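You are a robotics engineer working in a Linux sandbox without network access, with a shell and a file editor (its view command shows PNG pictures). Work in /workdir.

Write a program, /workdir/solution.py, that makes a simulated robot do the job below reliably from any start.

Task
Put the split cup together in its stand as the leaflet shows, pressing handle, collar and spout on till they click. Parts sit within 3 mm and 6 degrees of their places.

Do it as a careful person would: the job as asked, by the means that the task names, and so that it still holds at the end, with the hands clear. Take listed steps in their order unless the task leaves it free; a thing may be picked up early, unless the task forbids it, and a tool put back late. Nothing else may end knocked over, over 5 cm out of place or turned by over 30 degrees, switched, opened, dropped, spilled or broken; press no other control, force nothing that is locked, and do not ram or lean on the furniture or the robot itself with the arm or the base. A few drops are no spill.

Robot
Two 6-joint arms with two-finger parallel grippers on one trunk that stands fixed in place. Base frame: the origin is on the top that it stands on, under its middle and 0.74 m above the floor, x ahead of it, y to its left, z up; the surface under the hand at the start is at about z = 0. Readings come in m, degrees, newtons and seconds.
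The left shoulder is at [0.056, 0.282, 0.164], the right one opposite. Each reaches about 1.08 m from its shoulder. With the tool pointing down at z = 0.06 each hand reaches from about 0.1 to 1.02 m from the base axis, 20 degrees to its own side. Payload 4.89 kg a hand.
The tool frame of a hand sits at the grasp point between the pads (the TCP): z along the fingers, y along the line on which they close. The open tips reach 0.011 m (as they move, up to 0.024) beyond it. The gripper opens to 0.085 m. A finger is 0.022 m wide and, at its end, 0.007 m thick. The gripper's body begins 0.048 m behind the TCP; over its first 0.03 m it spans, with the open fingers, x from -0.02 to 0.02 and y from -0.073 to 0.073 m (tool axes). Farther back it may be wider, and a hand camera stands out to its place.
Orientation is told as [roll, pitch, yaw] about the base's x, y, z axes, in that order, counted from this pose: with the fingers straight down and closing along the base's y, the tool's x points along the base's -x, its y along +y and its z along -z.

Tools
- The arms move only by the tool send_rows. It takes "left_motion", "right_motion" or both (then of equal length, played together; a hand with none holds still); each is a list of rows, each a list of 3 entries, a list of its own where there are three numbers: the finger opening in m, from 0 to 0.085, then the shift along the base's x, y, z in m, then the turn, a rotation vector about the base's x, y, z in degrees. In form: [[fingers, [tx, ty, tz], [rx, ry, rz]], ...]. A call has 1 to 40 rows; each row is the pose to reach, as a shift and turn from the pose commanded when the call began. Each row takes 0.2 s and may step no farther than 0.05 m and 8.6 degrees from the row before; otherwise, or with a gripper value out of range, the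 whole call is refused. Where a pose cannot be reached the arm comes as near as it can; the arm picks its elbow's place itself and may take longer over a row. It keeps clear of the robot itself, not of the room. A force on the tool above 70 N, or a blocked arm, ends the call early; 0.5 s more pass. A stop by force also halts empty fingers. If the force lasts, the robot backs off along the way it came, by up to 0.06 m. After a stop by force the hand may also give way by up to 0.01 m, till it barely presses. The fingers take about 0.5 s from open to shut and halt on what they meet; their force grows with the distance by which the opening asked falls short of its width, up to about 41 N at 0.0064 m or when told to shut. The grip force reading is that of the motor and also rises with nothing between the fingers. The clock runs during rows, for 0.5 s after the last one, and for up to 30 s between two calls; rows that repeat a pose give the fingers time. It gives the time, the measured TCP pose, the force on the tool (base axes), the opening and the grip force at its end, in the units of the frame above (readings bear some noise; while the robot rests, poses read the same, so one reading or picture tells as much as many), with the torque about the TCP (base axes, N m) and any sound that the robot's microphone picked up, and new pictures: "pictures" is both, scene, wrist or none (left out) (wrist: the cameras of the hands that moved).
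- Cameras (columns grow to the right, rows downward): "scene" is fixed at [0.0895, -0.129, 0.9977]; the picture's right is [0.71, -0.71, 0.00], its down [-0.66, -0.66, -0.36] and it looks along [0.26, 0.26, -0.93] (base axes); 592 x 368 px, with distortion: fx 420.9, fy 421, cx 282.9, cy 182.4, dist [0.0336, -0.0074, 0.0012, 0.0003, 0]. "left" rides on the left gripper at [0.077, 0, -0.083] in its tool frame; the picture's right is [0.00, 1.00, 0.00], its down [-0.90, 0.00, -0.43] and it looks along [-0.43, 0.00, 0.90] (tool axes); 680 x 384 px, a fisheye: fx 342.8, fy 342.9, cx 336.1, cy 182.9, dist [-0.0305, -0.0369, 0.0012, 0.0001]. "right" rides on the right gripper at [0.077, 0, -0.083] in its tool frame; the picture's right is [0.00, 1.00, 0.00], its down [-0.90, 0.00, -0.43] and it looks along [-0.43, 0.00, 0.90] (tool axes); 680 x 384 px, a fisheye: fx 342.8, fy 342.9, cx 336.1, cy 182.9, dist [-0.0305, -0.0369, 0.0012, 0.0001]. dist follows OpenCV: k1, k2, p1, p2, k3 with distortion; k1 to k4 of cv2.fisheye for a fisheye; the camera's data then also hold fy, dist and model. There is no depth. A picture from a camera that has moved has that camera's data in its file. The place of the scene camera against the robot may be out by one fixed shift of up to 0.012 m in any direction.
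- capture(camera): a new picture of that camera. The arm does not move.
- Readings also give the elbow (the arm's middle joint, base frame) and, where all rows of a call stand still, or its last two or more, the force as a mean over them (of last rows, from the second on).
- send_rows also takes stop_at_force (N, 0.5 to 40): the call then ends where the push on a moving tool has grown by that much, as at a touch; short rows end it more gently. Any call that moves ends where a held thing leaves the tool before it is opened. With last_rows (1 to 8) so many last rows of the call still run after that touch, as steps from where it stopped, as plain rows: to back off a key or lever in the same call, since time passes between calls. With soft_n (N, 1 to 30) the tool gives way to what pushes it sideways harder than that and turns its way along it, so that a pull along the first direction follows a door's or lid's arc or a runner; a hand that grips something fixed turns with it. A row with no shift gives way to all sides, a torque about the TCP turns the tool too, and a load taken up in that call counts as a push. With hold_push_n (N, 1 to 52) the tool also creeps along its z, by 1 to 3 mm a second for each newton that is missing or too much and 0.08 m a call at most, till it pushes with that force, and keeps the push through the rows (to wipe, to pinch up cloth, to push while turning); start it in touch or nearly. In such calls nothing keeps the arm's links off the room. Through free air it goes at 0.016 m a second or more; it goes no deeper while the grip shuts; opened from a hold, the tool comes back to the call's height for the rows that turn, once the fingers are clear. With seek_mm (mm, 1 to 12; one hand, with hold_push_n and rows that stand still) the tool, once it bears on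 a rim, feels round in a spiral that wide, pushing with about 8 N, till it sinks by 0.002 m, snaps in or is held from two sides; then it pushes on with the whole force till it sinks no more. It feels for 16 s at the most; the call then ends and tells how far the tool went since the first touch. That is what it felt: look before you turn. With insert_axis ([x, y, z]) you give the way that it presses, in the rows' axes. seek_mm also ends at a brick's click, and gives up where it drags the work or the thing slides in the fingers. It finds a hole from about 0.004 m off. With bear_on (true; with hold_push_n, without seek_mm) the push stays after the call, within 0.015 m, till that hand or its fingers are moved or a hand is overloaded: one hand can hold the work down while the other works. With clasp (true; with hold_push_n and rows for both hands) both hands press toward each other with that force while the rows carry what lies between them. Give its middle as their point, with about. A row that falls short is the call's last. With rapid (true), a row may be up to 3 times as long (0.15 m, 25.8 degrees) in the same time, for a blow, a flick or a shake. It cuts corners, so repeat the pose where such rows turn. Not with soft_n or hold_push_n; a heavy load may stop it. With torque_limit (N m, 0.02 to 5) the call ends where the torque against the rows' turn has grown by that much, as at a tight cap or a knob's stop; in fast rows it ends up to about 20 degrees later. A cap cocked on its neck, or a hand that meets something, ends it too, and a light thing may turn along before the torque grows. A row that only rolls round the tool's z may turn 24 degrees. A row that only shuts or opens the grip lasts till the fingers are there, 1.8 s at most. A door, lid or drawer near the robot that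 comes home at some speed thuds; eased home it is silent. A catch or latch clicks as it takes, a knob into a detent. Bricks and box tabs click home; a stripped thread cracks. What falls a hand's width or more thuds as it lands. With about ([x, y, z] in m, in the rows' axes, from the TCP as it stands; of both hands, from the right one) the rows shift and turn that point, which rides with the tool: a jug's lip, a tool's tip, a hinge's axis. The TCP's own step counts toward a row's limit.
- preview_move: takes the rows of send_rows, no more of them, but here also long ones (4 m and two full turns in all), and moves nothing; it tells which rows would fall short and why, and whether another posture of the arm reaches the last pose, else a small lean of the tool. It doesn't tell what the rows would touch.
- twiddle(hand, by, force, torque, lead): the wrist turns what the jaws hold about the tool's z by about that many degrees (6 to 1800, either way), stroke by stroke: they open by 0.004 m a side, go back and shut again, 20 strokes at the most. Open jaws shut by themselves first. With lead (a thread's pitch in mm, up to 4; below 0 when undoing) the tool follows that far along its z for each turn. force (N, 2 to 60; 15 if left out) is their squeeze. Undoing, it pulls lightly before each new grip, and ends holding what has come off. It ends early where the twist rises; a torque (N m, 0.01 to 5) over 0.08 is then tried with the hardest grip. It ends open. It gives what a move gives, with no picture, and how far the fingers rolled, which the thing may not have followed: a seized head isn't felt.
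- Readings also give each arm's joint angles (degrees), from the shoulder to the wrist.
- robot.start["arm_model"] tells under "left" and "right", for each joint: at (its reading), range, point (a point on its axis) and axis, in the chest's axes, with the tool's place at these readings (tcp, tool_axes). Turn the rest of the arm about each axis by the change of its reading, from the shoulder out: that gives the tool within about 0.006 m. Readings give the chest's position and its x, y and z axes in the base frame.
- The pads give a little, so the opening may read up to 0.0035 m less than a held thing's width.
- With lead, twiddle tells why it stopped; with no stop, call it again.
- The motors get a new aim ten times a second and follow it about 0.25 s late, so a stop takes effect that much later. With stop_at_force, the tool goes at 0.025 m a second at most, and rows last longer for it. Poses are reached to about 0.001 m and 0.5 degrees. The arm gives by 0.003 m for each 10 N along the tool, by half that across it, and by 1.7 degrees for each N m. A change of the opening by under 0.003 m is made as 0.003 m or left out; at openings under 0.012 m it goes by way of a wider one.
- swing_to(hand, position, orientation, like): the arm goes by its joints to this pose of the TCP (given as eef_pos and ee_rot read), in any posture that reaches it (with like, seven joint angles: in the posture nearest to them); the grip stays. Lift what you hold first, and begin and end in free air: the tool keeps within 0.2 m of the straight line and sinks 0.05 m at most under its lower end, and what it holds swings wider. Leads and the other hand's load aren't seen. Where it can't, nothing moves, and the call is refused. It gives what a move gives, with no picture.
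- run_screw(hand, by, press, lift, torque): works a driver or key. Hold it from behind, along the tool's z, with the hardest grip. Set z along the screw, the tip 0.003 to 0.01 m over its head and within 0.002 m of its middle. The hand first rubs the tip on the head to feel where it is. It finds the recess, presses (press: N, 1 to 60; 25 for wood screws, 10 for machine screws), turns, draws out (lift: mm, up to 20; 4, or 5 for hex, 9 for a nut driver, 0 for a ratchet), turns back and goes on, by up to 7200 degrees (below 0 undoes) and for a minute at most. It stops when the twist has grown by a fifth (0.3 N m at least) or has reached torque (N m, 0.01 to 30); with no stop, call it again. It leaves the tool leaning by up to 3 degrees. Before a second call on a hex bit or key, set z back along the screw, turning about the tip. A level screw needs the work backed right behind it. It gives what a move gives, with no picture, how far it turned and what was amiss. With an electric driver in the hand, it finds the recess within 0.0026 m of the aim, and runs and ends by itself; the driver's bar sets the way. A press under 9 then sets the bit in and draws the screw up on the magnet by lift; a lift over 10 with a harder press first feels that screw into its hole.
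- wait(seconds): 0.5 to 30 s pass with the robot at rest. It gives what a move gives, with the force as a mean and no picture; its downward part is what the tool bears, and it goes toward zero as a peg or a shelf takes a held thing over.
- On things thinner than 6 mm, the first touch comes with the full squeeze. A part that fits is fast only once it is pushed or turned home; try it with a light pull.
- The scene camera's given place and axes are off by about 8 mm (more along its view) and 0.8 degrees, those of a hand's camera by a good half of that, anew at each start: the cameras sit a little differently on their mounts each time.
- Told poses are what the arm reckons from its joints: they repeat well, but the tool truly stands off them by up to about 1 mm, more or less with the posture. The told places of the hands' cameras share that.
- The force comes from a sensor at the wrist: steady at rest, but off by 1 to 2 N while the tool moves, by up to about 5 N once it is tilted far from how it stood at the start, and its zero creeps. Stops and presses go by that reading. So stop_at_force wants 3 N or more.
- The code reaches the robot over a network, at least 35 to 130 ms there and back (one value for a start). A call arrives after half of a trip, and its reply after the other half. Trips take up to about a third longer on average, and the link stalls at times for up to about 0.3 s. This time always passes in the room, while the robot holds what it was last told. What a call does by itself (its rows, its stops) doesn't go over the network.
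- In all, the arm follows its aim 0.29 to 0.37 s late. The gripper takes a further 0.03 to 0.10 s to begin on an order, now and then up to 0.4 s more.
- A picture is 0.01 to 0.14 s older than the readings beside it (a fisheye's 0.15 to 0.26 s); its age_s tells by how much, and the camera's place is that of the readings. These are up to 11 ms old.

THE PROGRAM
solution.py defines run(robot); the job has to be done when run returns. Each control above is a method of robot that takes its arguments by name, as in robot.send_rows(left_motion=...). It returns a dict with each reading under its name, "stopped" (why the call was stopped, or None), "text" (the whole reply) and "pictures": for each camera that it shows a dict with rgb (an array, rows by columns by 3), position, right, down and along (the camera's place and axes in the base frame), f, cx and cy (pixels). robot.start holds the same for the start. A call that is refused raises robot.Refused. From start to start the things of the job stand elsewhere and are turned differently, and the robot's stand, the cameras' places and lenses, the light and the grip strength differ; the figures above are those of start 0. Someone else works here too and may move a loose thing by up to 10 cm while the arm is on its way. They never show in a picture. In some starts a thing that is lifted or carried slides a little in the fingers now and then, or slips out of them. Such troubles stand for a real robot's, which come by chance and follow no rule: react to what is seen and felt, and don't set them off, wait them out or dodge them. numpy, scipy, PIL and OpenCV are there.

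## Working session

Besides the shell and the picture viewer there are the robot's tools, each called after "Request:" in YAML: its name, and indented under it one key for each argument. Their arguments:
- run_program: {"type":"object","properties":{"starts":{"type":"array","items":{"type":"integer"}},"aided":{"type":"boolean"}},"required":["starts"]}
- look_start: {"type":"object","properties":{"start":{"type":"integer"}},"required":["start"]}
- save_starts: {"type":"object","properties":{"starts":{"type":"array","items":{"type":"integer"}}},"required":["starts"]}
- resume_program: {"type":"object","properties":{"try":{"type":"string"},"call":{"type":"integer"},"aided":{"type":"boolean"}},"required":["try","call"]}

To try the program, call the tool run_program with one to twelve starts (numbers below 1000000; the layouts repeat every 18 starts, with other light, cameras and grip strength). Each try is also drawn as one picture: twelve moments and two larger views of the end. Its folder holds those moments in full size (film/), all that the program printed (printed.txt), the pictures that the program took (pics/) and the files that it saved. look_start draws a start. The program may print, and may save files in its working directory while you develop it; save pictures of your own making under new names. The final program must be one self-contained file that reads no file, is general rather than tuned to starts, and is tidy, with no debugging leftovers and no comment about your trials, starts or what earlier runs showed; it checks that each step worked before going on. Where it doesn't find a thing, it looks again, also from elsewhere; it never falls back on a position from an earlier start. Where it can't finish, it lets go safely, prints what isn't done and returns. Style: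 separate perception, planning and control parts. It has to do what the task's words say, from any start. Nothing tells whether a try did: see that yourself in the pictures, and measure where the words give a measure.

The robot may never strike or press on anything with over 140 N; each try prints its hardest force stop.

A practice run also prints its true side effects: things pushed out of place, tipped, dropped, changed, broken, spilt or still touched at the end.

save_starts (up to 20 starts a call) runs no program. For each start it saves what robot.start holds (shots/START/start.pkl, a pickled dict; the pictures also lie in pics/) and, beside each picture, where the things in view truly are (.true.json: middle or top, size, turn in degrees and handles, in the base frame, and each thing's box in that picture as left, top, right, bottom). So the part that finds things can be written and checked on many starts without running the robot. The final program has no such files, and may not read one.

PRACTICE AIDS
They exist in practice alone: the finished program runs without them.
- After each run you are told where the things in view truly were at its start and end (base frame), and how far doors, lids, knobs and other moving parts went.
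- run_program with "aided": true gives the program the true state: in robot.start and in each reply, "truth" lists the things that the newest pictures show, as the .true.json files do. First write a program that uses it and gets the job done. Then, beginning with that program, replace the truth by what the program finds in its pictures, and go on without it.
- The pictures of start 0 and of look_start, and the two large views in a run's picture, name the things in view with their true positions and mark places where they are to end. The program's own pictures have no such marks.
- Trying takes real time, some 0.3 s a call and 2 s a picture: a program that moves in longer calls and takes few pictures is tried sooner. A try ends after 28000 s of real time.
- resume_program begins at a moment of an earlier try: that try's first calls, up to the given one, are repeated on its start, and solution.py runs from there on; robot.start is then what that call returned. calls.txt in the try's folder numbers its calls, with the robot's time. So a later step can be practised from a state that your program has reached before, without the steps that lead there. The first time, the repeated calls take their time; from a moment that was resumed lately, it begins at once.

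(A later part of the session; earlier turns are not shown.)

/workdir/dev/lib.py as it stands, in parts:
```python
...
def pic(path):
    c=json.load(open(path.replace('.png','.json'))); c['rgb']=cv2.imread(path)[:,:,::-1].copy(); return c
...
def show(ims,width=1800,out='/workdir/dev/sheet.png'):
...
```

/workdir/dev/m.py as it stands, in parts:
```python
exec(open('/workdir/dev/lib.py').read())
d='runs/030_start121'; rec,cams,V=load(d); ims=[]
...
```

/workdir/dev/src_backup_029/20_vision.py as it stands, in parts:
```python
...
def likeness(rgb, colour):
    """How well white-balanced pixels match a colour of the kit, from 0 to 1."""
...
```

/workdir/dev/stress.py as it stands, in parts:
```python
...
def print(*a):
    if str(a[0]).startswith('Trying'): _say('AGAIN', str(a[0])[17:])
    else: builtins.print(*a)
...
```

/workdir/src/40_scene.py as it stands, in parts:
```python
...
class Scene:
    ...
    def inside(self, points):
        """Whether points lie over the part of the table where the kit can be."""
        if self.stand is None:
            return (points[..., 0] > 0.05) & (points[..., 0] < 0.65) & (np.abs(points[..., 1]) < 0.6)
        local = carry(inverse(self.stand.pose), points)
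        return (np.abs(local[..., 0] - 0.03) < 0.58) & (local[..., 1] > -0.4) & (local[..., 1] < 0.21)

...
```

```bash
cd /workdir && ls runs/031_start127 runs/031_start127/pics | head -20; head -5 runs/031_start127/calls.txt; grep -c . runs/031_start127/calls.txt; cat > dev/inside.py <<'EOF'
# montage of the cup's inside as last seen before the lid goes on: python3 dev/inside.py RUN
exec(open('/workdir/dev/lib.py').read())
import sys
ims=[]
for d in sorted(sum((glob.glob(f'runs/{a}_*') for a in sys.argv[1:]),[])):
    best=None; F=sorted(glob.glob(d+'/pics/*_left.png')+glob.glob(d+'/pics/*_right.png'))
    for f in F[-22:]:
        im=cv2.imread(f); rgb=im[:,:,::-1].astype(np.float32)
        m={c:cv2.medianBlur((likeness(rgb,c)>.6).astype(np.uint8),3) for c in('pink','lime','orange')}
        dens=[cv2.blur(m[c].astype(np.float32),(71,71)) for c in m]; s=np.minimum(np.minimum(dens[0]*2,dens[1]),dens[2])
        _,v,_,(x,y)=cv2.minMaxLoc(s)
        if best is None or v>best[0]: best=(v,f,x,y,im)
    v,f,x,y,im=best; im=cv2.copyMakeBorder(im,80,80,80,80,0)[y:y+160,x:x+160]
    im=cv2.resize(im,None,fx=2.4,fy=2.4,interpolation=cv2.INTER_CUBIC); cv2.putText(im,d[-3:]+' '+os.path.basename(f)[:-4],(3,16),0,.55,(255,255,0),2); ims.append(im)
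show(ims,1560)
EOF
python3 dev/inside.py 031
```

```text
runs/031_start127:
calls.txt
film
film.png
pics
printed.txt
solution.py

runs/031_start127/pics:
000_left.json
000_left.png
000_right.json
000_right.png
000_scene.json
000_scene.png
003_left.json
003_left.png
007_right.json
007_right.png
011_left.json
1 2.6 s send_rows
2 3.8 s wait
3 3.9 s capture
4 7.0 s send_rows
5 8.2 s wait
373
```

View /workdir/dev/sheet.png

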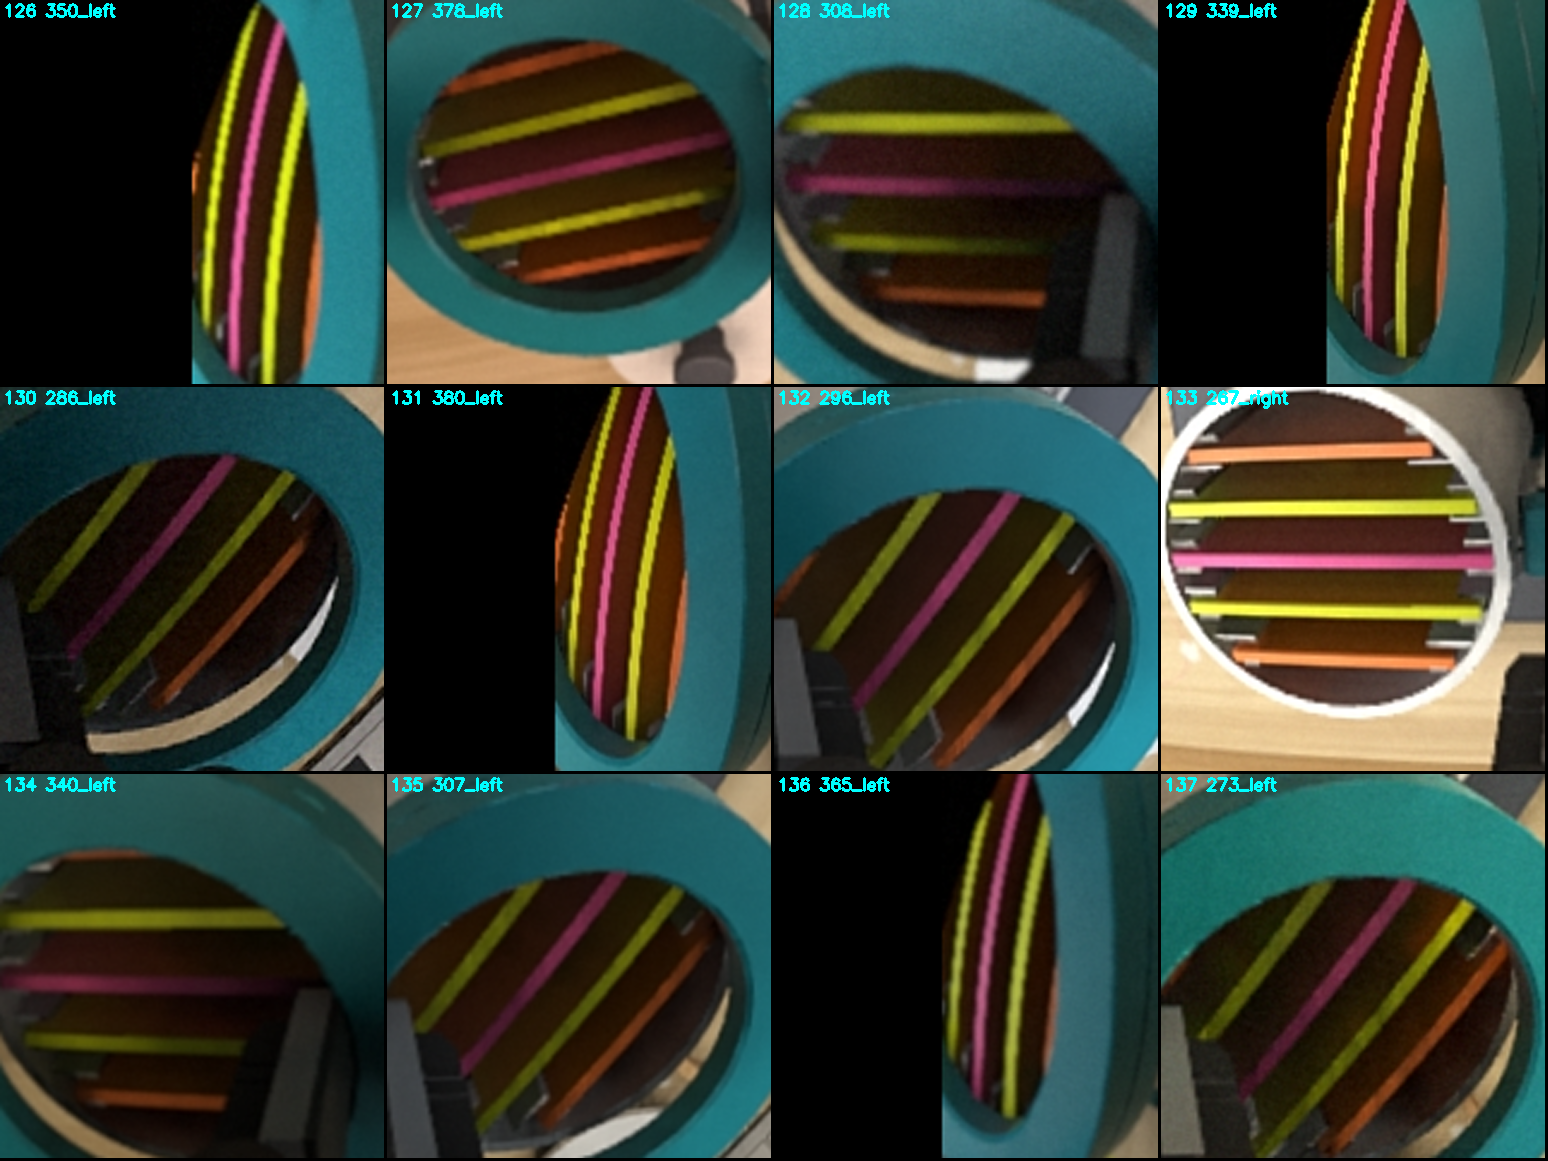

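```bash
cd /workdir && cat > dev/inside.py <<'EOF'
# montage of the cup's inside with all five dividers, before the collar goes on: python3 dev/inside.py RUN
exec(open('/workdir/dev/lib.py').read())
import sys
ims=[]
for d in sorted(sum((glob.glob(f'runs/{a}_*') for a in sys.argv[1:]),[])):
    F=sorted(glob.glob(d+'/pics/*_left.json')+glob.glob(d+'/pics/*_right.json'),key=lambda f:int(os.path.basename(f).split('_')[0])); best=None
    for f in F[-45:]:
        p=pic(f.replace('.json','.png')); rgb=p['rgb'].astype(np.float32)
        m={c:cv2.medianBlur((likeness(rgb,c)>.6).astype(np.uint8),3).astype(np.float32) for c in('pink','lime','orange','teal')}
        dens={c:cv2.blur(m[c],(81,81)) for c in m}; s=np.minimum(np.minimum(dens['pink']*2,dens['lime']),dens['orange'])
        s[:50]=s[-50:]=0; s[:,:110]=s[:,-110:]=0
        _,v,_,(x,y)=cv2.minMaxLoc(s); teal=cv2.blur(m['teal'],(131,131))[y,x]
        if v>0.012 and teal<0.13:
            tall=-p['along'][2]; score=min(v,0.04)*25+int(os.path.basename(f).split('_')[0])/25
            if best is None or score>best[0]: best=(score,f,x,y,p['rgb'][:,:,::-1])
    if best is None: print(d,'none'); continue
    v,f,x,y,im=best; im=cv2.copyMakeBorder(np.ascontiguousarray(im),90,90,90,90,0)[y:y+180,x:x+180]
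    im=cv2.resize(im,None,fx=2.13,fy=2.13,interpolation=cv2.INTER_CUBIC); im=(255*(im/255.)**.8).astype(np.uint8); cv2.putText(im,d[-3:]+' '+os.path.basename(f)[:-5],(3,16),0,.55,(255,255,0),2); ims.append(im)
show(ims,1560)
EOF
python3 dev/inside.py 031
```

```text
(no output)
```

View /workdir/dev/sheet.png

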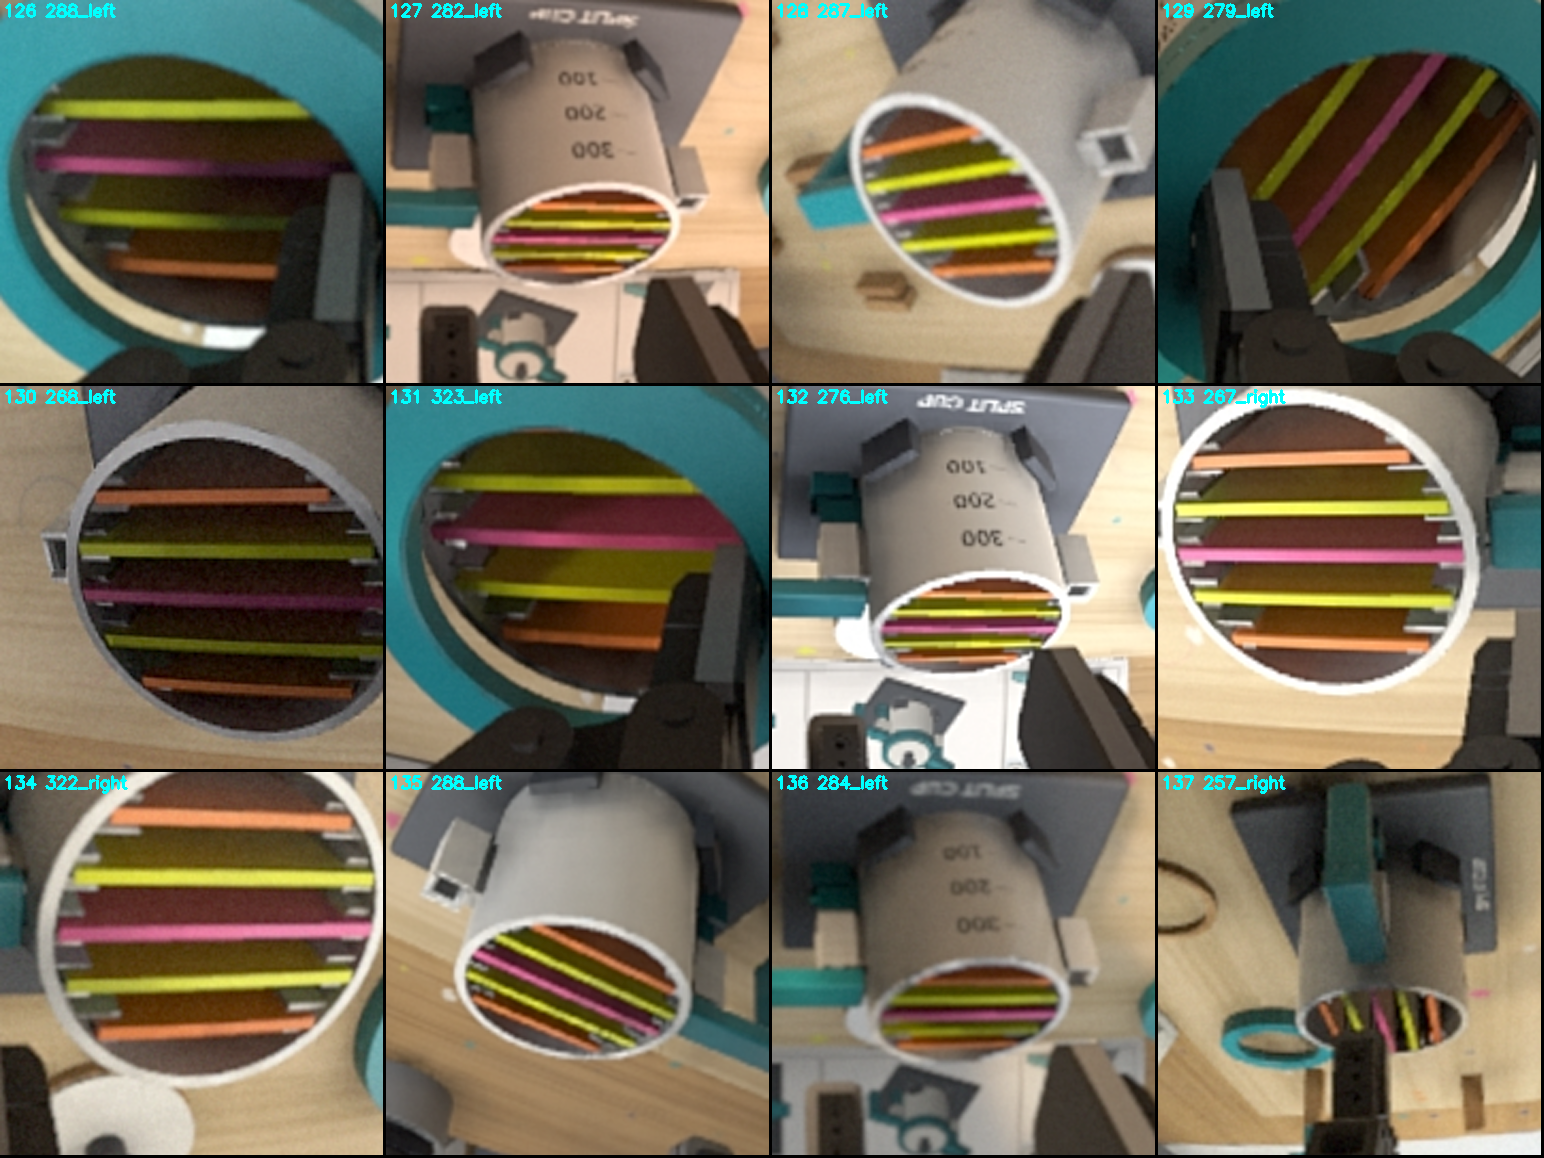

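Request:
run_program:
  starts: [138,139,140,141,142,143,156,157,158,159,160,161]
  aided: false

```text
start 138: the program ran to its end; ended at 872 s after 408 calls; force stops 0; side effects: none; picture: runs/032_start138/film.png
truly, at the start (base frame, m): split cup middle [0.246, 0.289, 0.049], turned -36.0 degrees; long divider middle [0.284, -0.19, 0.047], turned -90.0 degrees; medium divider middle [0.374, -0.19, 0.047], turned -90.0 degrees; medium divider middle [0.464, -0.19, 0.047], turned -90.0 degrees; short divider middle [0.329, -0.32, 0.047], turned -90.0 degrees; short divider middle [0.419, -0.32, 0.047], turned -90.0 degrees; dust lid middle [0.487, -0.077, 0.025], turned -7.0 degrees; cup handle middle [0.212, 0.117, 0.018], turned -42.0 degrees; cup collar middle [0.425, 0.206, 0.017], turned -163.0 degrees; cup spout middle [0.448, 0.32, 0.076], turned -90.0 degrees; split cup leaflet middle [0.648, 0.01, 0.133], turned -90.0 degrees; split cup board middle [0.373, 0.01, 0.033], turned -90.0 degrees; cup stand middle [0.343, 0.01, 0.026], turned -90.0 degrees
truly, at the end (base frame, m): split cup middle [0.343, 0.009, 0.063], turned -90.0 degrees; dust lid middle [0.344, 0.01, 0.12], turned -7.0 degrees; cup handle middle [0.343, -0.067, 0.065], turned -90.0 degrees; cup collar middle [0.343, 0.009, 0.103], turned -160.0 degrees; cup spout middle [0.344, 0.075, 0.094], turned -91.0 degrees; cup stand middle [0.343, 0.01, 0.026], turned -90.0 degrees; split cup board middle [0.373, 0.01, 0.033], turned -90.0 degrees; split cup leaflet middle [0.648, 0.01, 0.133], turned -90.0 degrees
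Trying again, as the short divider is not seen where it was.
Trying again, as the part slipped out of the fingers.
Trying again, as the handle is not seen where it was.
The cup is put together.

start 139: the program ran to its end; ended at 741 s after 353 calls; force stops 0; side effects: none; picture: runs/032_start139/film.png
truly, at the start (base frame, m): split cup middle [0.134, 0.21, 0.046], turned 101.0 degrees; long divider middle [0.234, -0.14, 0.047], turned -90.0 degrees; medium divider middle [0.324, -0.14, 0.047], turned -90.0 degrees; medium divider middle [0.414, -0.14, 0.047], turned -90.0 degrees; short divider middle [0.279, -0.27, 0.047], turned -90.0 degrees; short divider middle [0.369, -0.27, 0.047], turned -90.0 degrees; dust lid middle [0.433, 0.06, 0.026], turned -90.0 degrees; cup handle middle [0.188, 0.429, 0.018], turned -26.0 degrees; cup collar middle [0.328, 0.226, 0.017], turned 132.0 degrees; cup spout middle [0.398, 0.37, 0.076], turned -90.0 degrees; split cup leaflet middle [0.598, 0.06, 0.133], turned -90.0 degrees; split cup board middle [0.323, 0.06, 0.033], turned -90.0 degrees
truly, at the end (base frame, m): split cup middle [0.293, 0.06, 0.063], turned -89.0 degrees; dust lid middle [0.293, 0.06, 0.12], turned -89.0 degrees; cup handle middle [0.294, -0.016, 0.065], turned -89.0 degrees; cup collar middle [0.293, 0.06, 0.103], turned 135.0 degrees; cup spout middle [0.293, 0.126, 0.094], turned -90.0 degrees; split cup leaflet middle [0.598, 0.06, 0.133], turned -90.0 degrees; cup stand middle [0.293, 0.06, 0.026], turned -90.0 degrees; split cup board middle [0.323, 0.06, 0.033], turned -90.0 degrees
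Trying again, as the handle lies otherwise in the fingers than was planned for.
The cup is put together.

start 140: the program ran to its end; ended at 654 s after 318 calls; force stops 0; side effects: none; picture: runs/032_start140/film.png
truly, at the start (base frame, m): split cup middle [0.185, 0.159, 0.047], turned -94.0 degrees; long divider middle [0.284, -0.19, 0.047], turned -90.0 degrees; medium divider middle [0.374, -0.19, 0.047], turned -90.0 degrees; medium divider middle [0.464, -0.19, 0.047], turned -90.0 degrees; short divider middle [0.329, -0.32, 0.047], turned -90.0 degrees; short divider middle [0.419, -0.32, 0.047], turned -90.0 degrees; dust lid middle [0.483, 0.01, 0.026], turned -90.0 degrees; cup handle middle [0.224, 0.395, 0.018], turned 69.0 degrees; cup collar middle [0.468, 0.177, 0.017], turned -95.0 degrees; cup spout middle [0.448, 0.32, 0.076], turned -90.0 degrees; split cup leaflet middle [0.648, 0.01, 0.133], turned -90.0 degrees; split cup board middle [0.373, 0.01, 0.033], turned -90.0 degrees; cup stand middle [0.343, 0.01, 0.026], turned -90.0 degrees
truly, at the end (base frame, m): split cup middle [0.343, 0.009, 0.063], turned -90.0 degrees; dust lid middle [0.343, 0.009, 0.12], turned -89.0 degrees; cup handle middle [0.343, -0.067, 0.065], turned -89.0 degrees; cup collar middle [0.343, 0.009, 0.103], turned -95.0 degrees; cup spout middle [0.344, 0.075, 0.094], turned -91.0 degrees; cup stand middle [0.343, 0.01, 0.026], turned -90.0 degrees; split cup board middle [0.373, 0.01, 0.033], turned -90.0 degrees; split cup leaflet middle [0.648, 0.01, 0.133], turned -90.0 degrees
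The cup is put together.

start 141: the program ran to its end; ended at 824 s after 380 calls; force stops 0; side effects: none; picture: runs/032_start141/film.png
truly, at the start (base frame, m): split cup middle [0.208, 0.261, 0.049], turned 10.0 degrees; long divider middle [0.234, -0.14, 0.047], turned -90.0 degrees; medium divider middle [0.324, -0.14, 0.047], turned -90.0 degrees; medium divider middle [0.414, -0.14, 0.047], turned -90.0 degrees; short divider middle [0.279, -0.27, 0.047], turned -90.0 degrees; short divider middle [0.369, -0.27, 0.047], turned -90.0 degrees; dust lid middle [0.433, 0.06, 0.026], turned -90.0 degrees; cup handle middle [0.167, 0.376, 0.018], turned -4.0 degrees; cup collar middle [0.413, 0.271, 0.017], turned -154.0 degrees; cup spout middle [0.398, 0.37, 0.076], turned -90.0 degrees; split cup leaflet middle [0.598, 0.06, 0.133], turned -90.0 degrees; split cup board middle [0.323, 0.06, 0.033], turned -90.0 degrees; cup stand middle [0.293, 0.06, 0.026], turned -90.0 degrees
truly, at the end (base frame, m): split cup middle [0.293, 0.059, 0.063], turned -90.0 degrees; dust lid middle [0.293, 0.059, 0.12], turned -94.0 degrees; cup handle middle [0.293, -0.017, 0.065], turned -90.0 degrees; cup collar middle [0.293, 0.059, 0.103], turned -154.0 degrees; cup spout middle [0.294, 0.125, 0.094], turned -91.0 degrees; split cup leaflet middle [0.598, 0.06, 0.133], turned -90.0 degrees; cup stand middle [0.293, 0.06, 0.026], turned -90.0 degrees; split cup board middle [0.323, 0.06, 0.033], turned -90.0 degrees
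Trying again, as the handle had to be dragged clear first.
Trying again, as the handle lies otherwise in the fingers than was planned for.
Trying again, as there is no way to pass the handle to the other hand.
The cup is put together.

start 142: the program ran to its end; ended at 708 s after 339 calls; force stops 0; side effects: none; picture: runs/032_start142/film.png
truly, at the start (base frame, m): split cup middle [0.192, 0.229, 0.049], turned -51.0 degrees; long divider middle [0.234, -0.14, 0.047], turned -90.0 degrees; medium divider middle [0.324, -0.14, 0.047], turned -90.0 degrees; medium divider middle [0.414, -0.14, 0.047], turned -90.0 degrees; short divider middle [0.279, -0.27, 0.047], turned -90.0 degrees; short divider middle [0.369, -0.27, 0.047], turned -90.0 degrees; dust lid middle [0.433, 0.06, 0.026], turned -90.0 degrees; cup handle middle [0.255, 0.376, 0.018], turned -22.0 degrees; cup collar middle [0.39, 0.236, 0.017], turned -48.0 degrees; cup spout middle [0.398, 0.37, 0.076], turned -90.0 degrees; split cup leaflet middle [0.6, 0.058, 0.133], turned -90.0 degrees; split cup board middle [0.323, 0.06, 0.033], turned -90.0 degrees; cup stand middle [0.293, 0.06, 0.026], turned -90.0 degrees
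truly, at the end (base frame, m): split cup middle [0.293, 0.059, 0.063], turned -90.0 degrees; dust lid middle [0.293, 0.058, 0.12], turned -91.0 degrees; cup handle middle [0.294, -0.017, 0.065], turned -90.0 degrees; cup collar middle [0.293, 0.059, 0.103], turned -47.0 degrees; cup spout middle [0.293, 0.125, 0.094], turned -90.0 degrees; split cup leaflet middle [0.6, 0.058, 0.133], turned -90.0 degrees; cup stand middle [0.293, 0.06, 0.026], turned -90.0 degrees; split cup board middle [0.323, 0.06, 0.033], turned -90.0 degrees
The cup is put together.

start 143: the program ran to its end; ended at 628 s after 317 calls; force stops 0; side effects: none; picture: runs/032_start143/film.png
truly, at the start (base frame, m): split cup middle [0.215, 0.181, 0.049], turned -141.0 degrees; long divider middle [0.285, -0.19, 0.047], turned -90.0 degrees; medium divider middle [0.375, -0.19, 0.047], turned -90.0 degrees; medium divider middle [0.465, -0.19, 0.047], turned -90.0 degrees; short divider middle [0.33, -0.32, 0.047], turned -90.0 degrees; short divider middle [0.42, -0.32, 0.047], turned -90.0 degrees; dust lid middle [0.483, 0.01, 0.026], turned -90.0 degrees; cup handle middle [0.288, 0.298, 0.018], turned 32.0 degrees; cup collar middle [0.456, 0.217, 0.017], turned 39.0 degrees; cup spout middle [0.448, 0.32, 0.076], turned -90.0 degrees; split cup leaflet middle [0.65, -0.054, 0.133], turned -90.0 degrees
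truly, at the end (base frame, m): split cup middle [0.343, 0.01, 0.063], turned -90.0 degrees; dust lid middle [0.343, 0.009, 0.12], turned -90.0 degrees; cup handle middle [0.343, -0.067, 0.065], turned -91.0 degrees; cup collar middle [0.343, 0.01, 0.103], turned 38.0 degrees; cup spout middle [0.344, 0.076, 0.094], turned -90.0 degrees; split cup leaflet middle [0.65, -0.054, 0.133], turned -90.0 degrees; cup stand middle [0.343, 0.01, 0.026], turned -90.0 degrees; split cup board middle [0.373, 0.01, 0.033], turned -90.0 degrees
The cup is put together.

start 156: the program ran to its end; ended at 700 s after 344 calls; force stops 0; side effects: none; picture: runs/032_start156/film.png
truly, at the start (base frame, m): split cup middle [0.246, 0.289, 0.049], turned -36.0 degrees; long divider middle [0.284, -0.19, 0.047], turned -90.0 degrees; medium divider middle [0.374, -0.19, 0.047], turned -90.0 degrees; medium divider middle [0.464, -0.19, 0.047], turned -90.0 degrees; short divider middle [0.329, -0.32, 0.047], turned -90.0 degrees; short divider middle [0.419, -0.32, 0.047], turned -90.0 degrees; dust lid middle [0.487, -0.077, 0.025], turned -7.0 degrees; cup handle middle [0.212, 0.117, 0.018], turned -42.0 degrees; cup collar middle [0.425, 0.206, 0.017], turned -163.0 degrees; cup spout middle [0.448, 0.32, 0.076], turned -90.0 degrees; split cup leaflet middle [0.648, 0.01, 0.133], turned -90.0 degrees; split cup board middle [0.373, 0.01, 0.033], turned -90.0 degrees; cup stand middle [0.343, 0.01, 0.026], turned -90.0 degrees
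truly, at the end (base frame, m): split cup middle [0.343, 0.009, 0.063], turned -90.0 degrees; dust lid middle [0.344, 0.009, 0.12], turned -7.0 degrees; cup handle middle [0.344, -0.067, 0.065], turned -90.0 degrees; cup collar middle [0.343, 0.009, 0.103], turned -161.0 degrees; cup spout middle [0.343, 0.075, 0.094], turned -90.0 degrees; cup stand middle [0.343, 0.01, 0.026], turned -90.0 degrees; split cup board middle [0.373, 0.01, 0.033], turned -90.0 degrees; split cup leaflet middle [0.648, 0.01, 0.133], turned -90.0 degrees
Trying again, as the part slipped out of the fingers.
The cup is put together.

start 157: the program ran to its end; ended at 711 s after 347 calls; force stops 0; side effects: none; picture: runs/032_start157/film.png
truly, at the start (base frame, m): split cup middle [0.134, 0.21, 0.046], turned 101.0 degrees; long divider middle [0.234, -0.14, 0.047], turned -90.0 degrees; medium divider middle [0.324, -0.14, 0.047], turned -90.0 degrees; medium divider middle [0.414, -0.14, 0.047], turned -90.0 degrees; short divider middle [0.279, -0.27, 0.047], turned -90.0 degrees; short divider middle [0.369, -0.27, 0.047], turned -90.0 degrees; dust lid middle [0.433, 0.06, 0.026], turned -90.0 degrees; cup handle middle [0.188, 0.429, 0.018], turned -26.0 degrees; cup collar middle [0.328, 0.226, 0.017], turned 132.0 degrees; cup spout middle [0.398, 0.37, 0.076], turned -90.0 degrees; split cup leaflet middle [0.598, 0.06, 0.133], turned -90.0 degrees
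truly, at the end (base frame, m): split cup middle [0.293, 0.06, 0.063], turned -90.0 degrees; dust lid middle [0.293, 0.06, 0.12], turned -90.0 degrees; cup handle middle [0.294, -0.017, 0.065], turned -88.0 degrees; cup collar middle [0.293, 0.06, 0.103], turned 134.0 degrees; cup spout middle [0.293, 0.126, 0.094], turned -90.0 degrees; split cup leaflet middle [0.598, 0.06, 0.133], turned -90.0 degrees; cup stand middle [0.293, 0.06, 0.026], turned -90.0 degrees; split cup board middle [0.323, 0.06, 0.033], turned -90.0 degrees
Trying again, as the handle lies otherwise in the fingers than was planned for.
The cup is put together.

start 158: the program ran to its end; ended at 791 s after 372 calls; force stops 0; side effects: none; picture: runs/032_start158/film.png
truly, at the start (base frame, m): split cup middle [0.185, 0.159, 0.047], turned -94.0 degrees; long divider middle [0.284, -0.19, 0.047], turned -90.0 degrees; medium divider middle [0.374, -0.19, 0.047], turned -90.0 degrees; medium divider middle [0.464, -0.19, 0.047], turned -90.0 degrees; short divider middle [0.329, -0.32, 0.047], turned -90.0 degrees; short divider middle [0.419, -0.32, 0.047], turned -90.0 degrees; dust lid middle [0.483, 0.01, 0.026], turned -90.0 degrees; cup handle middle [0.224, 0.395, 0.018], turned 69.0 degrees; cup collar middle [0.468, 0.177, 0.017], turned -95.0 degrees; cup spout middle [0.448, 0.32, 0.076], turned -90.0 degrees; split cup leaflet middle [0.648, 0.01, 0.133], turned -90.0 degrees; split cup board middle [0.373, 0.01, 0.033], turned -90.0 degrees; cup stand middle [0.343, 0.01, 0.026], turned -90.0 degrees
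truly, at the end (base frame, m): split cup middle [0.342, 0.01, 0.063], turned -89.0 degrees; dust lid middle [0.342, 0.009, 0.12], turned -90.0 degrees; cup handle middle [0.344, -0.067, 0.065], turned -89.0 degrees; cup collar middle [0.342, 0.01, 0.103], turned -96.0 degrees; cup spout middle [0.341, 0.076, 0.094], turned -87.0 degrees; cup stand middle [0.343, 0.01, 0.026], turned -90.0 degrees; split cup board middle [0.373, 0.01, 0.033], turned -90.0 degrees; split cup leaflet middle [0.648, 0.01, 0.133], turned -90.0 degrees
Trying again, as the part slipped out of the fingers.
Trying again, as the spout can't be made out in the hand.
The cup is put together.

start 159: the program ran to its end; ended at 777 s after 352 calls; force stops 0; side effects: none; picture: runs/032_start159/film.png
truly, at the start (base frame, m): split cup middle [0.208, 0.261, 0.049], turned 10.0 degrees; long divider middle [0.234, -0.14, 0.047], turned -90.0 degrees; medium divider middle [0.324, -0.14, 0.047], turned -90.0 degrees; medium divider middle [0.414, -0.14, 0.047], turned -90.0 degrees; short divider middle [0.279, -0.27, 0.047], turned -90.0 degrees; short divider middle [0.369, -0.27, 0.047], turned -90.0 degrees; dust lid middle [0.433, 0.06, 0.026], turned -90.0 degrees; cup handle middle [0.167, 0.376, 0.018], turned -4.0 degrees; cup collar middle [0.413, 0.271, 0.017], turned -154.0 degrees; cup spout middle [0.398, 0.37, 0.076], turned -90.0 degrees; split cup leaflet middle [0.598, 0.06, 0.133], turned -90.0 degrees; split cup board middle [0.323, 0.06, 0.033], turned -90.0 degrees; cup stand middle [0.293, 0.06, 0.026], turned -90.0 degrees
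truly, at the end (base frame, m): split cup middle [0.294, 0.059, 0.063], turned -90.0 degrees; dust lid middle [0.294, 0.058, 0.12], turned -91.0 degrees; cup handle middle [0.293, -0.018, 0.065], turned -91.0 degrees; cup collar middle [0.294, 0.059, 0.103], turned -151.0 degrees; cup spout middle [0.293, 0.125, 0.094], turned -88.0 degrees; split cup leaflet middle [0.598, 0.06, 0.133], turned -90.0 degrees; cup stand middle [0.293, 0.059, 0.026], turned -90.0 degrees; split cup board middle [0.323, 0.06, 0.033], turned -90.0 degrees
Trying again, as the handle lies otherwise in the fingers than was planned for.
The cup is put together.

start 160: the program ran to its end; ended at 771 s after 368 calls; force stops 0; side effects: none; picture: runs/032_start160/film.png
truly, at the start (base frame, m): split cup middle [0.192, 0.229, 0.049], turned -51.0 degrees; long divider middle [0.234, -0.14, 0.047], turned -90.0 degrees; medium divider middle [0.324, -0.14, 0.047], turned -90.0 degrees; medium divider middle [0.414, -0.14, 0.047], turned -90.0 degrees; short divider middle [0.279, -0.27, 0.047], turned -90.0 degrees; short divider middle [0.369, -0.27, 0.047], turned -90.0 degrees; dust lid middle [0.433, 0.06, 0.026], turned -90.0 degrees; cup handle middle [0.255, 0.376, 0.018], turned -22.0 degrees; cup collar middle [0.39, 0.236, 0.017], turned -48.0 degrees; cup spout middle [0.398, 0.37, 0.076], turned -90.0 degrees; split cup leaflet middle [0.6, 0.058, 0.133], turned -90.0 degrees; split cup board middle [0.323, 0.06, 0.033], turned -90.0 degrees; cup stand middle [0.293, 0.06, 0.026], turned -90.0 degrees
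truly, at the end (base frame, m): split cup middle [0.293, 0.06, 0.063], turned -90.0 degrees; dust lid middle [0.294, 0.059, 0.12], turned -90.0 degrees; cup handle middle [0.294, -0.017, 0.065], turned -89.0 degrees; cup collar middle [0.293, 0.06, 0.103], turned -46.0 degrees; cup spout middle [0.293, 0.126, 0.094], turned -90.0 degrees; split cup leaflet middle [0.6, 0.058, 0.133], turned -90.0 degrees; cup stand middle [0.293, 0.06, 0.026], turned -90.0 degrees; split cup board middle [0.323, 0.06, 0.033], turned -90.0 degrees
Trying again, as the part slipped out of the fingers.
The cup is put together.

start 161: the program ran to its end; ended at 638 s after 323 calls; force stops 0; side effects: none; picture: runs/032_start161/film.png
truly, at the start (base frame, m): split cup middle [0.215, 0.181, 0.049], turned -141.0 degrees; long divider middle [0.284, -0.19, 0.047], turned -90.0 degrees; medium divider middle [0.374, -0.19, 0.047], turned -90.0 degrees; medium divider middle [0.464, -0.19, 0.047], turned -90.0 degrees; short divider middle [0.329, -0.32, 0.047], turned -90.0 degrees; short divider middle [0.419, -0.32, 0.047], turned -90.0 degrees; dust lid middle [0.483, 0.01, 0.026], turned -90.0 degrees; cup handle middle [0.288, 0.298, 0.018], turned 32.0 degrees; cup collar middle [0.456, 0.217, 0.017], turned 39.0 degrees; cup spout middle [0.448, 0.32, 0.076], turned -90.0 degrees; split cup leaflet middle [0.65, -0.054, 0.133], turned -90.0 degrees; split cup board middle [0.373, 0.01, 0.033], turned -90.0 degrees; cup stand middle [0.343, 0.01, 0.026], turned -90.0 degrees
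truly, at the end (base frame, m): split cup middle [0.343, 0.009, 0.063], turned -90.0 degrees; dust lid middle [0.344, 0.009, 0.12], turned -88.0 degrees; cup handle middle [0.343, -0.067, 0.065], turned -91.0 degrees; cup collar middle [0.343, 0.009, 0.103], turned 38.0 degrees; cup spout middle [0.343, 0.075, 0.094], turned -90.0 degrees; split cup leaflet middle [0.65, -0.054, 0.133], turned -90.0 degrees; cup stand middle [0.343, 0.01, 0.026], turned -90.0 degrees; split cup board middle [0.373, 0.01, 0.033], turned -90.0 degrees
The cup is put together.
```

```bash
cd /workdir && cmp solution.py dev/solution_031.py && echo same && wc -l solution.py && ls src runs | tail -40 && python3 dev/inside.py 032
```

```text
same
2210 solution.py
028_start124
029_start124
030_start121
030_start124
031_start126
031_start127
031_start128
031_start129
031_start130
031_start131
031_start132
031_start133
031_start134
031_start135
031_start136
031_start137
032_start138
032_start139
032_start140
032_start141
032_start142
032_start143
032_start156
032_start157
032_start158
032_start159
032_start160
032_start161

src:
00_head.py
10_shapes.py
20_vision.py
30_search.py
40_scene.py
50_arm.py
55_grasps.py
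60_planner.py
70_control.py
80_job.py
```

View /workdir/dev/sheet.png

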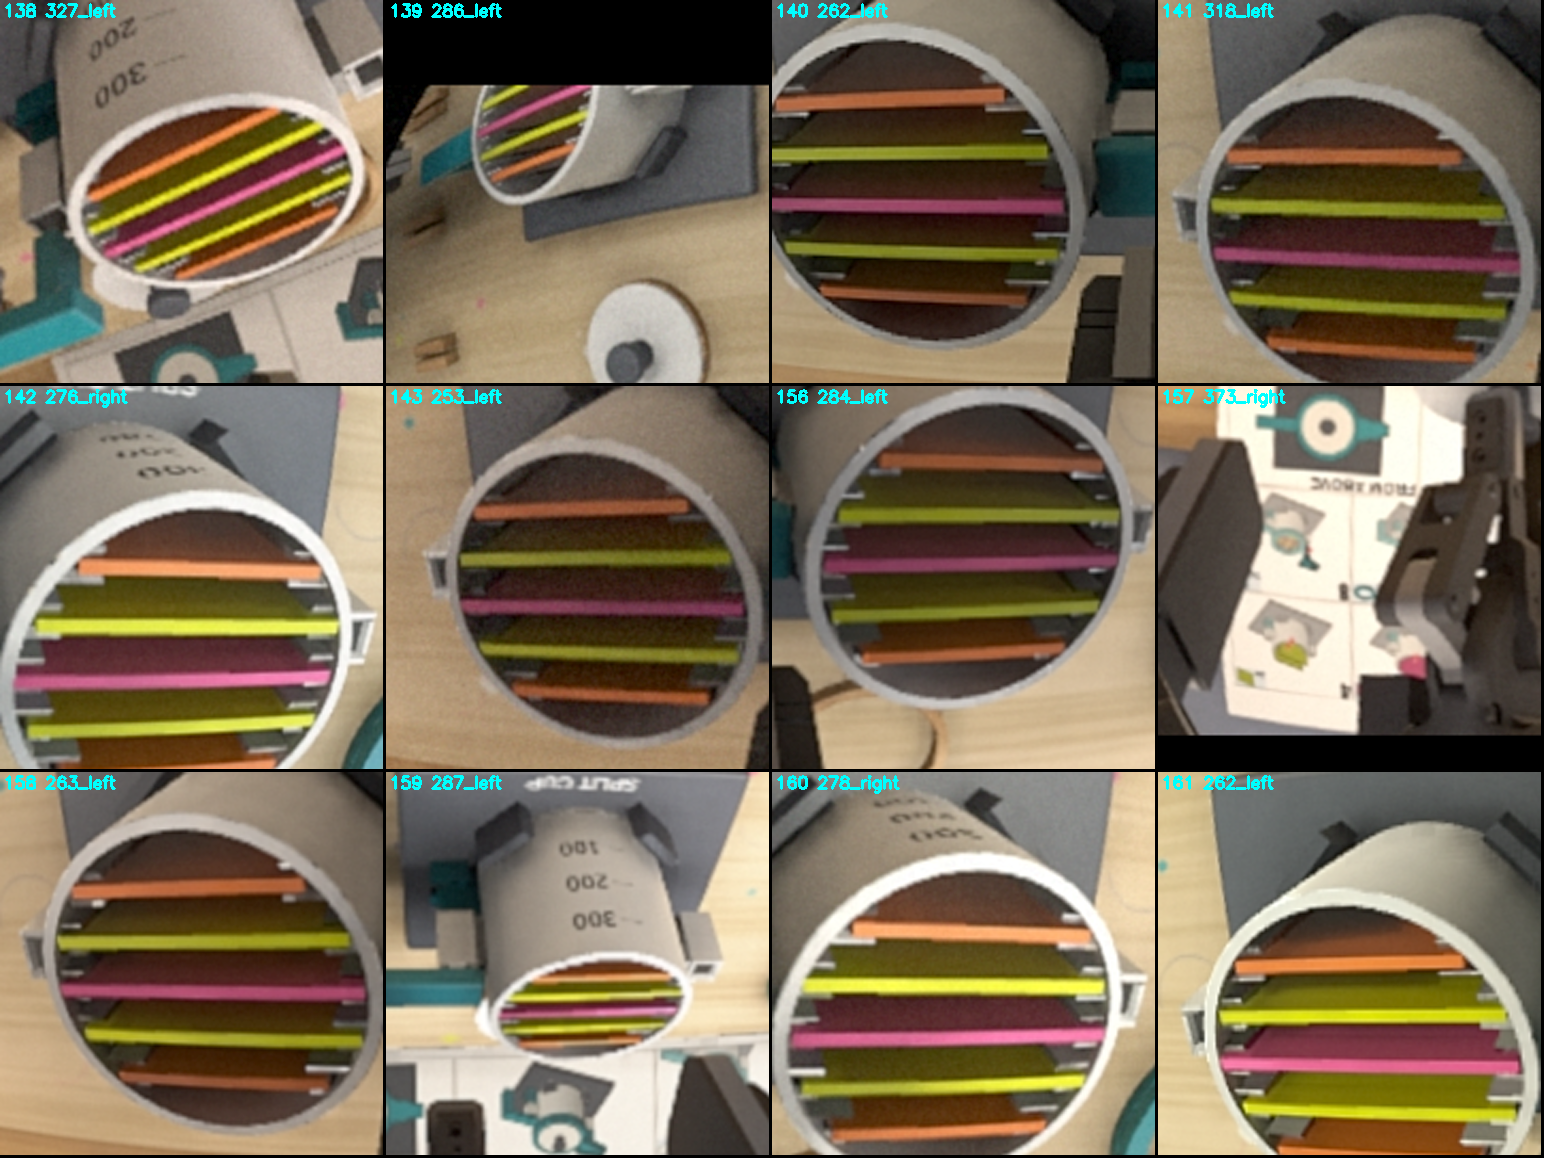

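```bash
cd /workdir && cat dev/inside.py && wc -l src/*.py && cat src/50_arm.py
```

```text
# montage of the cup's inside with all five dividers, before the collar goes on: python3 dev/inside.py RUN
exec(open('/workdir/dev/lib.py').read())
import sys
ims=[]
for d in sorted(sum((glob.glob(f'runs/{a}_*') for a in sys.argv[1:]),[])):
    F=sorted(glob.glob(d+'/pics/*_left.json')+glob.glob(d+'/pics/*_right.json'),key=lambda f:int(os.path.basename(f).split('_')[0])); best=None
    for f in F[-45:]:
        p=pic(f.replace('.json','.png')); rgb=p['rgb'].astype(np.float32)
        m={c:cv2.medianBlur((likeness(rgb,c)>.6).astype(np.uint8),3).astype(np.float32) for c in('pink','lime','orange','teal')}
        dens={c:cv2.blur(m[c],(81,81)) for c in m}; s=np.minimum(np.minimum(dens['pink']*2,dens['lime']),dens['orange'])
        s[:50]=s[-50:]=0; s[:,:110]=s[:,-110:]=0
        _,v,_,(x,y)=cv2.minMaxLoc(s); teal=cv2.blur(m['teal'],(131,131))[y,x]
        if v>0.012 and teal<0.13:
            tall=-p['along'][2]; score=min(v,0.04)*25+int(os.path.basename(f).split('_')[0])/25
            if best is None or score>best[0]: best=(score,f,x,y,p['rgb'][:,:,::-1])
    if best is None: print(d,'none'); continue
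    v,f,x,y,im=best; im=cv2.copyMakeBorder(np.ascontiguousarray(im),90,90,90,90,0)[y:y+180,x:x+180]
    im=cv2.resize(im,None,fx=2.13,fy=2.13,interpolation=cv2.INTER_CUBIC); im=(255*(im/255.)**.8).astype(np.uint8); cv2.putText(im,d[-3:]+' '+os.path.basename(f)[:-5],(3,16),0,.55,(255,255,0),2); ims.append(im)
show(ims,1560)
   233 src/00_head.py
   131 src/10_shapes.py
   292 src/20_vision.py
   237 src/30_search.py
   128 src/40_scene.py
    92 src/50_arm.py
   168 src/55_grasps.py
   355 src/60_planner.py
   151 src/70_control.py
   423 src/80_job.py
  2210 total


# ======================================================================================
# Planning, part 1: the arms' kinematics and bulk
# ======================================================================================

HANDS = ("left", "right")
OTHER = {"left": "right", "right": "left"}
WIDE = 0.085


class Arm:
    """One arm, built from the model that the robot tells. Its links are chains of balls."""

    def __init__(self, model, chest):
        self.real = [k for k, axis in enumerate(model["axis"]) if np.any(axis)]
        self.at = np.array(model["at"])[self.real]
        self.low, self.high = np.array(model["range"])[self.real].T + [[5], [-5]]
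        self.points = carry(chest, np.array(model["point"])[self.real])
        self.axes = unit(np.array(model["axis"])[self.real]) @ chest[:3, :3].T
        self.tool_at = chest @ pose_of(model["tcp"], Rotation.from_matrix(np.transpose(model["tool_axes"])).as_matrix())
        self.screws = np.zeros((6, 4, 4))
        self.screws[:, :3, :3] = np.cross(self.axes[:, None], np.eye(3)).transpose(0, 2, 1)
        self.screws[:, :3, 3] = -np.cross(self.axes, self.points)
        self.link, self.centres, self.radii = self.bulk()

    def bulk(self):
        base, shoulder, elbow, wrist, roll, _ = self.points
        out, pitch, hand = unit(shoulder - base), unit(roll - wrist), self.tool_at[:3, 2]
        cross = roll + self.axes[4] * (self.axes[4] @ (self.tool_at[:3, 3] - roll))
        upper_end = elbow + out * (out @ (shoulder - elbow))
        chains = [
            (0, base - 0.13 * Z, base, 0.078), (1, base, base + 0.17 * out, 0.08), (1, shoulder, upper_end, 0.05),
            (1, elbow, upper_end + 0.02 * out, 0.068),
            (2, elbow, wrist, 0.045), (2, wrist - 0.035 * pitch, wrist, 0.048),
            (3, wrist, roll, 0.045), (3, roll - 0.3 * (cross - roll), roll, 0.048), (4, roll, cross, 0.045),
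            (4, cross - 0.03 * hand, cross, 0.048), (5, cross, cross + 0.08 * hand, 0.043)]
        balls = [(link, centre, radius) for link, start, end, radius in chains
                 for centre in np.linspace(start, end, int(np.linalg.norm(end - start) / (0.6 * radius)) + 2)]
        hand_balls = [((0, 0, -0.125), 0.048), ((0.08, 0, -0.1), 0.028), ((-0.04, 0, -0.1), 0.03),
                      *[((0, side * y, z), radius) for side in (-1, 1)
                        for y, z, radius in ((0.045, -0.07, 0.04), (0.04, -0.03, 0.035), (0.025, 0.005, 0.03))]]
        balls += [(6, carry(self.tool_at, centre), radius) for centre, radius in hand_balls]
        return (np.array(column) for column in zip(*balls))

    def frames(self, joints):
        """How each link has moved from the posture in which the model was told."""
        angles = ((joints - self.at) * DEG)[:, None, None]
        steps = np.eye(4) + np.sin(angles) * self.screws + (1 - np.cos(angles)) * (self.screws @ self.screws)
        return np.array(list(itertools.accumulate(steps, np.matmul)))

    def tool(self, joints):
        return self.frames(joints)[5] @ self.tool_at

    def balls(self, joints):
        frames = self.frames(joints)[np.minimum(self.link, 5)]
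        return np.einsum("nij,nj->ni", frames[:, :3, :3], self.centres) + frames[:, :3, 3]

    def first_guess(self, pose):
        """The starting posture, swung toward the pose and with the hand rolled as it asks."""
        joints = self.at.copy()
        here, there = (carry(p, -0.24 * Z) - self.points[0] for p in (self.tool_at, pose))
        aside = (self.points[4] - self.points[0]) @ self.axes[1]
        slant = [np.arcsin(np.clip(aside / np.hypot(*v[:2]), -1, 1)) / DEG for v in (here, there)]
        joints[0] += wrap(heading(there) - slant[1] - heading(here) + slant[0]) * self.axes[0, 2]
        axes = self.tool(joints)[:3, :3].T @ pose[:3, :3]
        roll = np.arctan2(axes[1, 0] - axes[0, 1], axes[0, 0] + axes[1, 1]) / DEG
        joints[5] += roll * np.sign(self.axes[5] @ self.tool_at[:3, 2])
        return joints

    def solve(self, pose, near=None):
        """Joint angles that reach the pose, continuing from near if given; None if there are none."""
        joints = self.first_guess(pose) if near is None else near.copy()
        for _ in range(25):
            frames = self.frames(joints)
            tool = frames[5] @ self.tool_at
            error = np.r_[pose[:3, 3] - tool[:3, 3], 0.15 * np.cross(tool[:3, :3].T, pose[:3, :3].T).sum(0)]
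            if np.linalg.norm(error) < 0.05 * MM:
                if near is None:
                    joints[5] = wrap(joints[5])
                return joints if np.all((joints > self.low) & (joints < self.high)) and 15 < joints[4] < 165 else None
            axes = np.einsum("nij,nj->ni", frames[:, :3, :3], self.axes)
            points = np.einsum("nij,nj->ni", frames[:, :3, :3], self.points) + frames[:, :3, 3]
            jacobian = np.hstack([np.cross(axes, tool[:3, 3] - points), 0.3 * axes]).T
            step = jacobian.T @ np.linalg.solve(jacobian @ jacobian.T + 1e-4 * np.eye(6), error) / DEG
            joints += step * min(1, 25 / np.abs(step).max())
        return None

    def self_clearance(self, centres):
        """How far the wrist and hand are from the upper arm, and the hand from the forearm."""
        gaps = cdist(centres, centres) - self.radii[:, None] - self.radii
        return min(gaps[self.link <= 1][:, self.link >= 3].min(), gaps[self.link == 2][:, self.link == 6].min())
```

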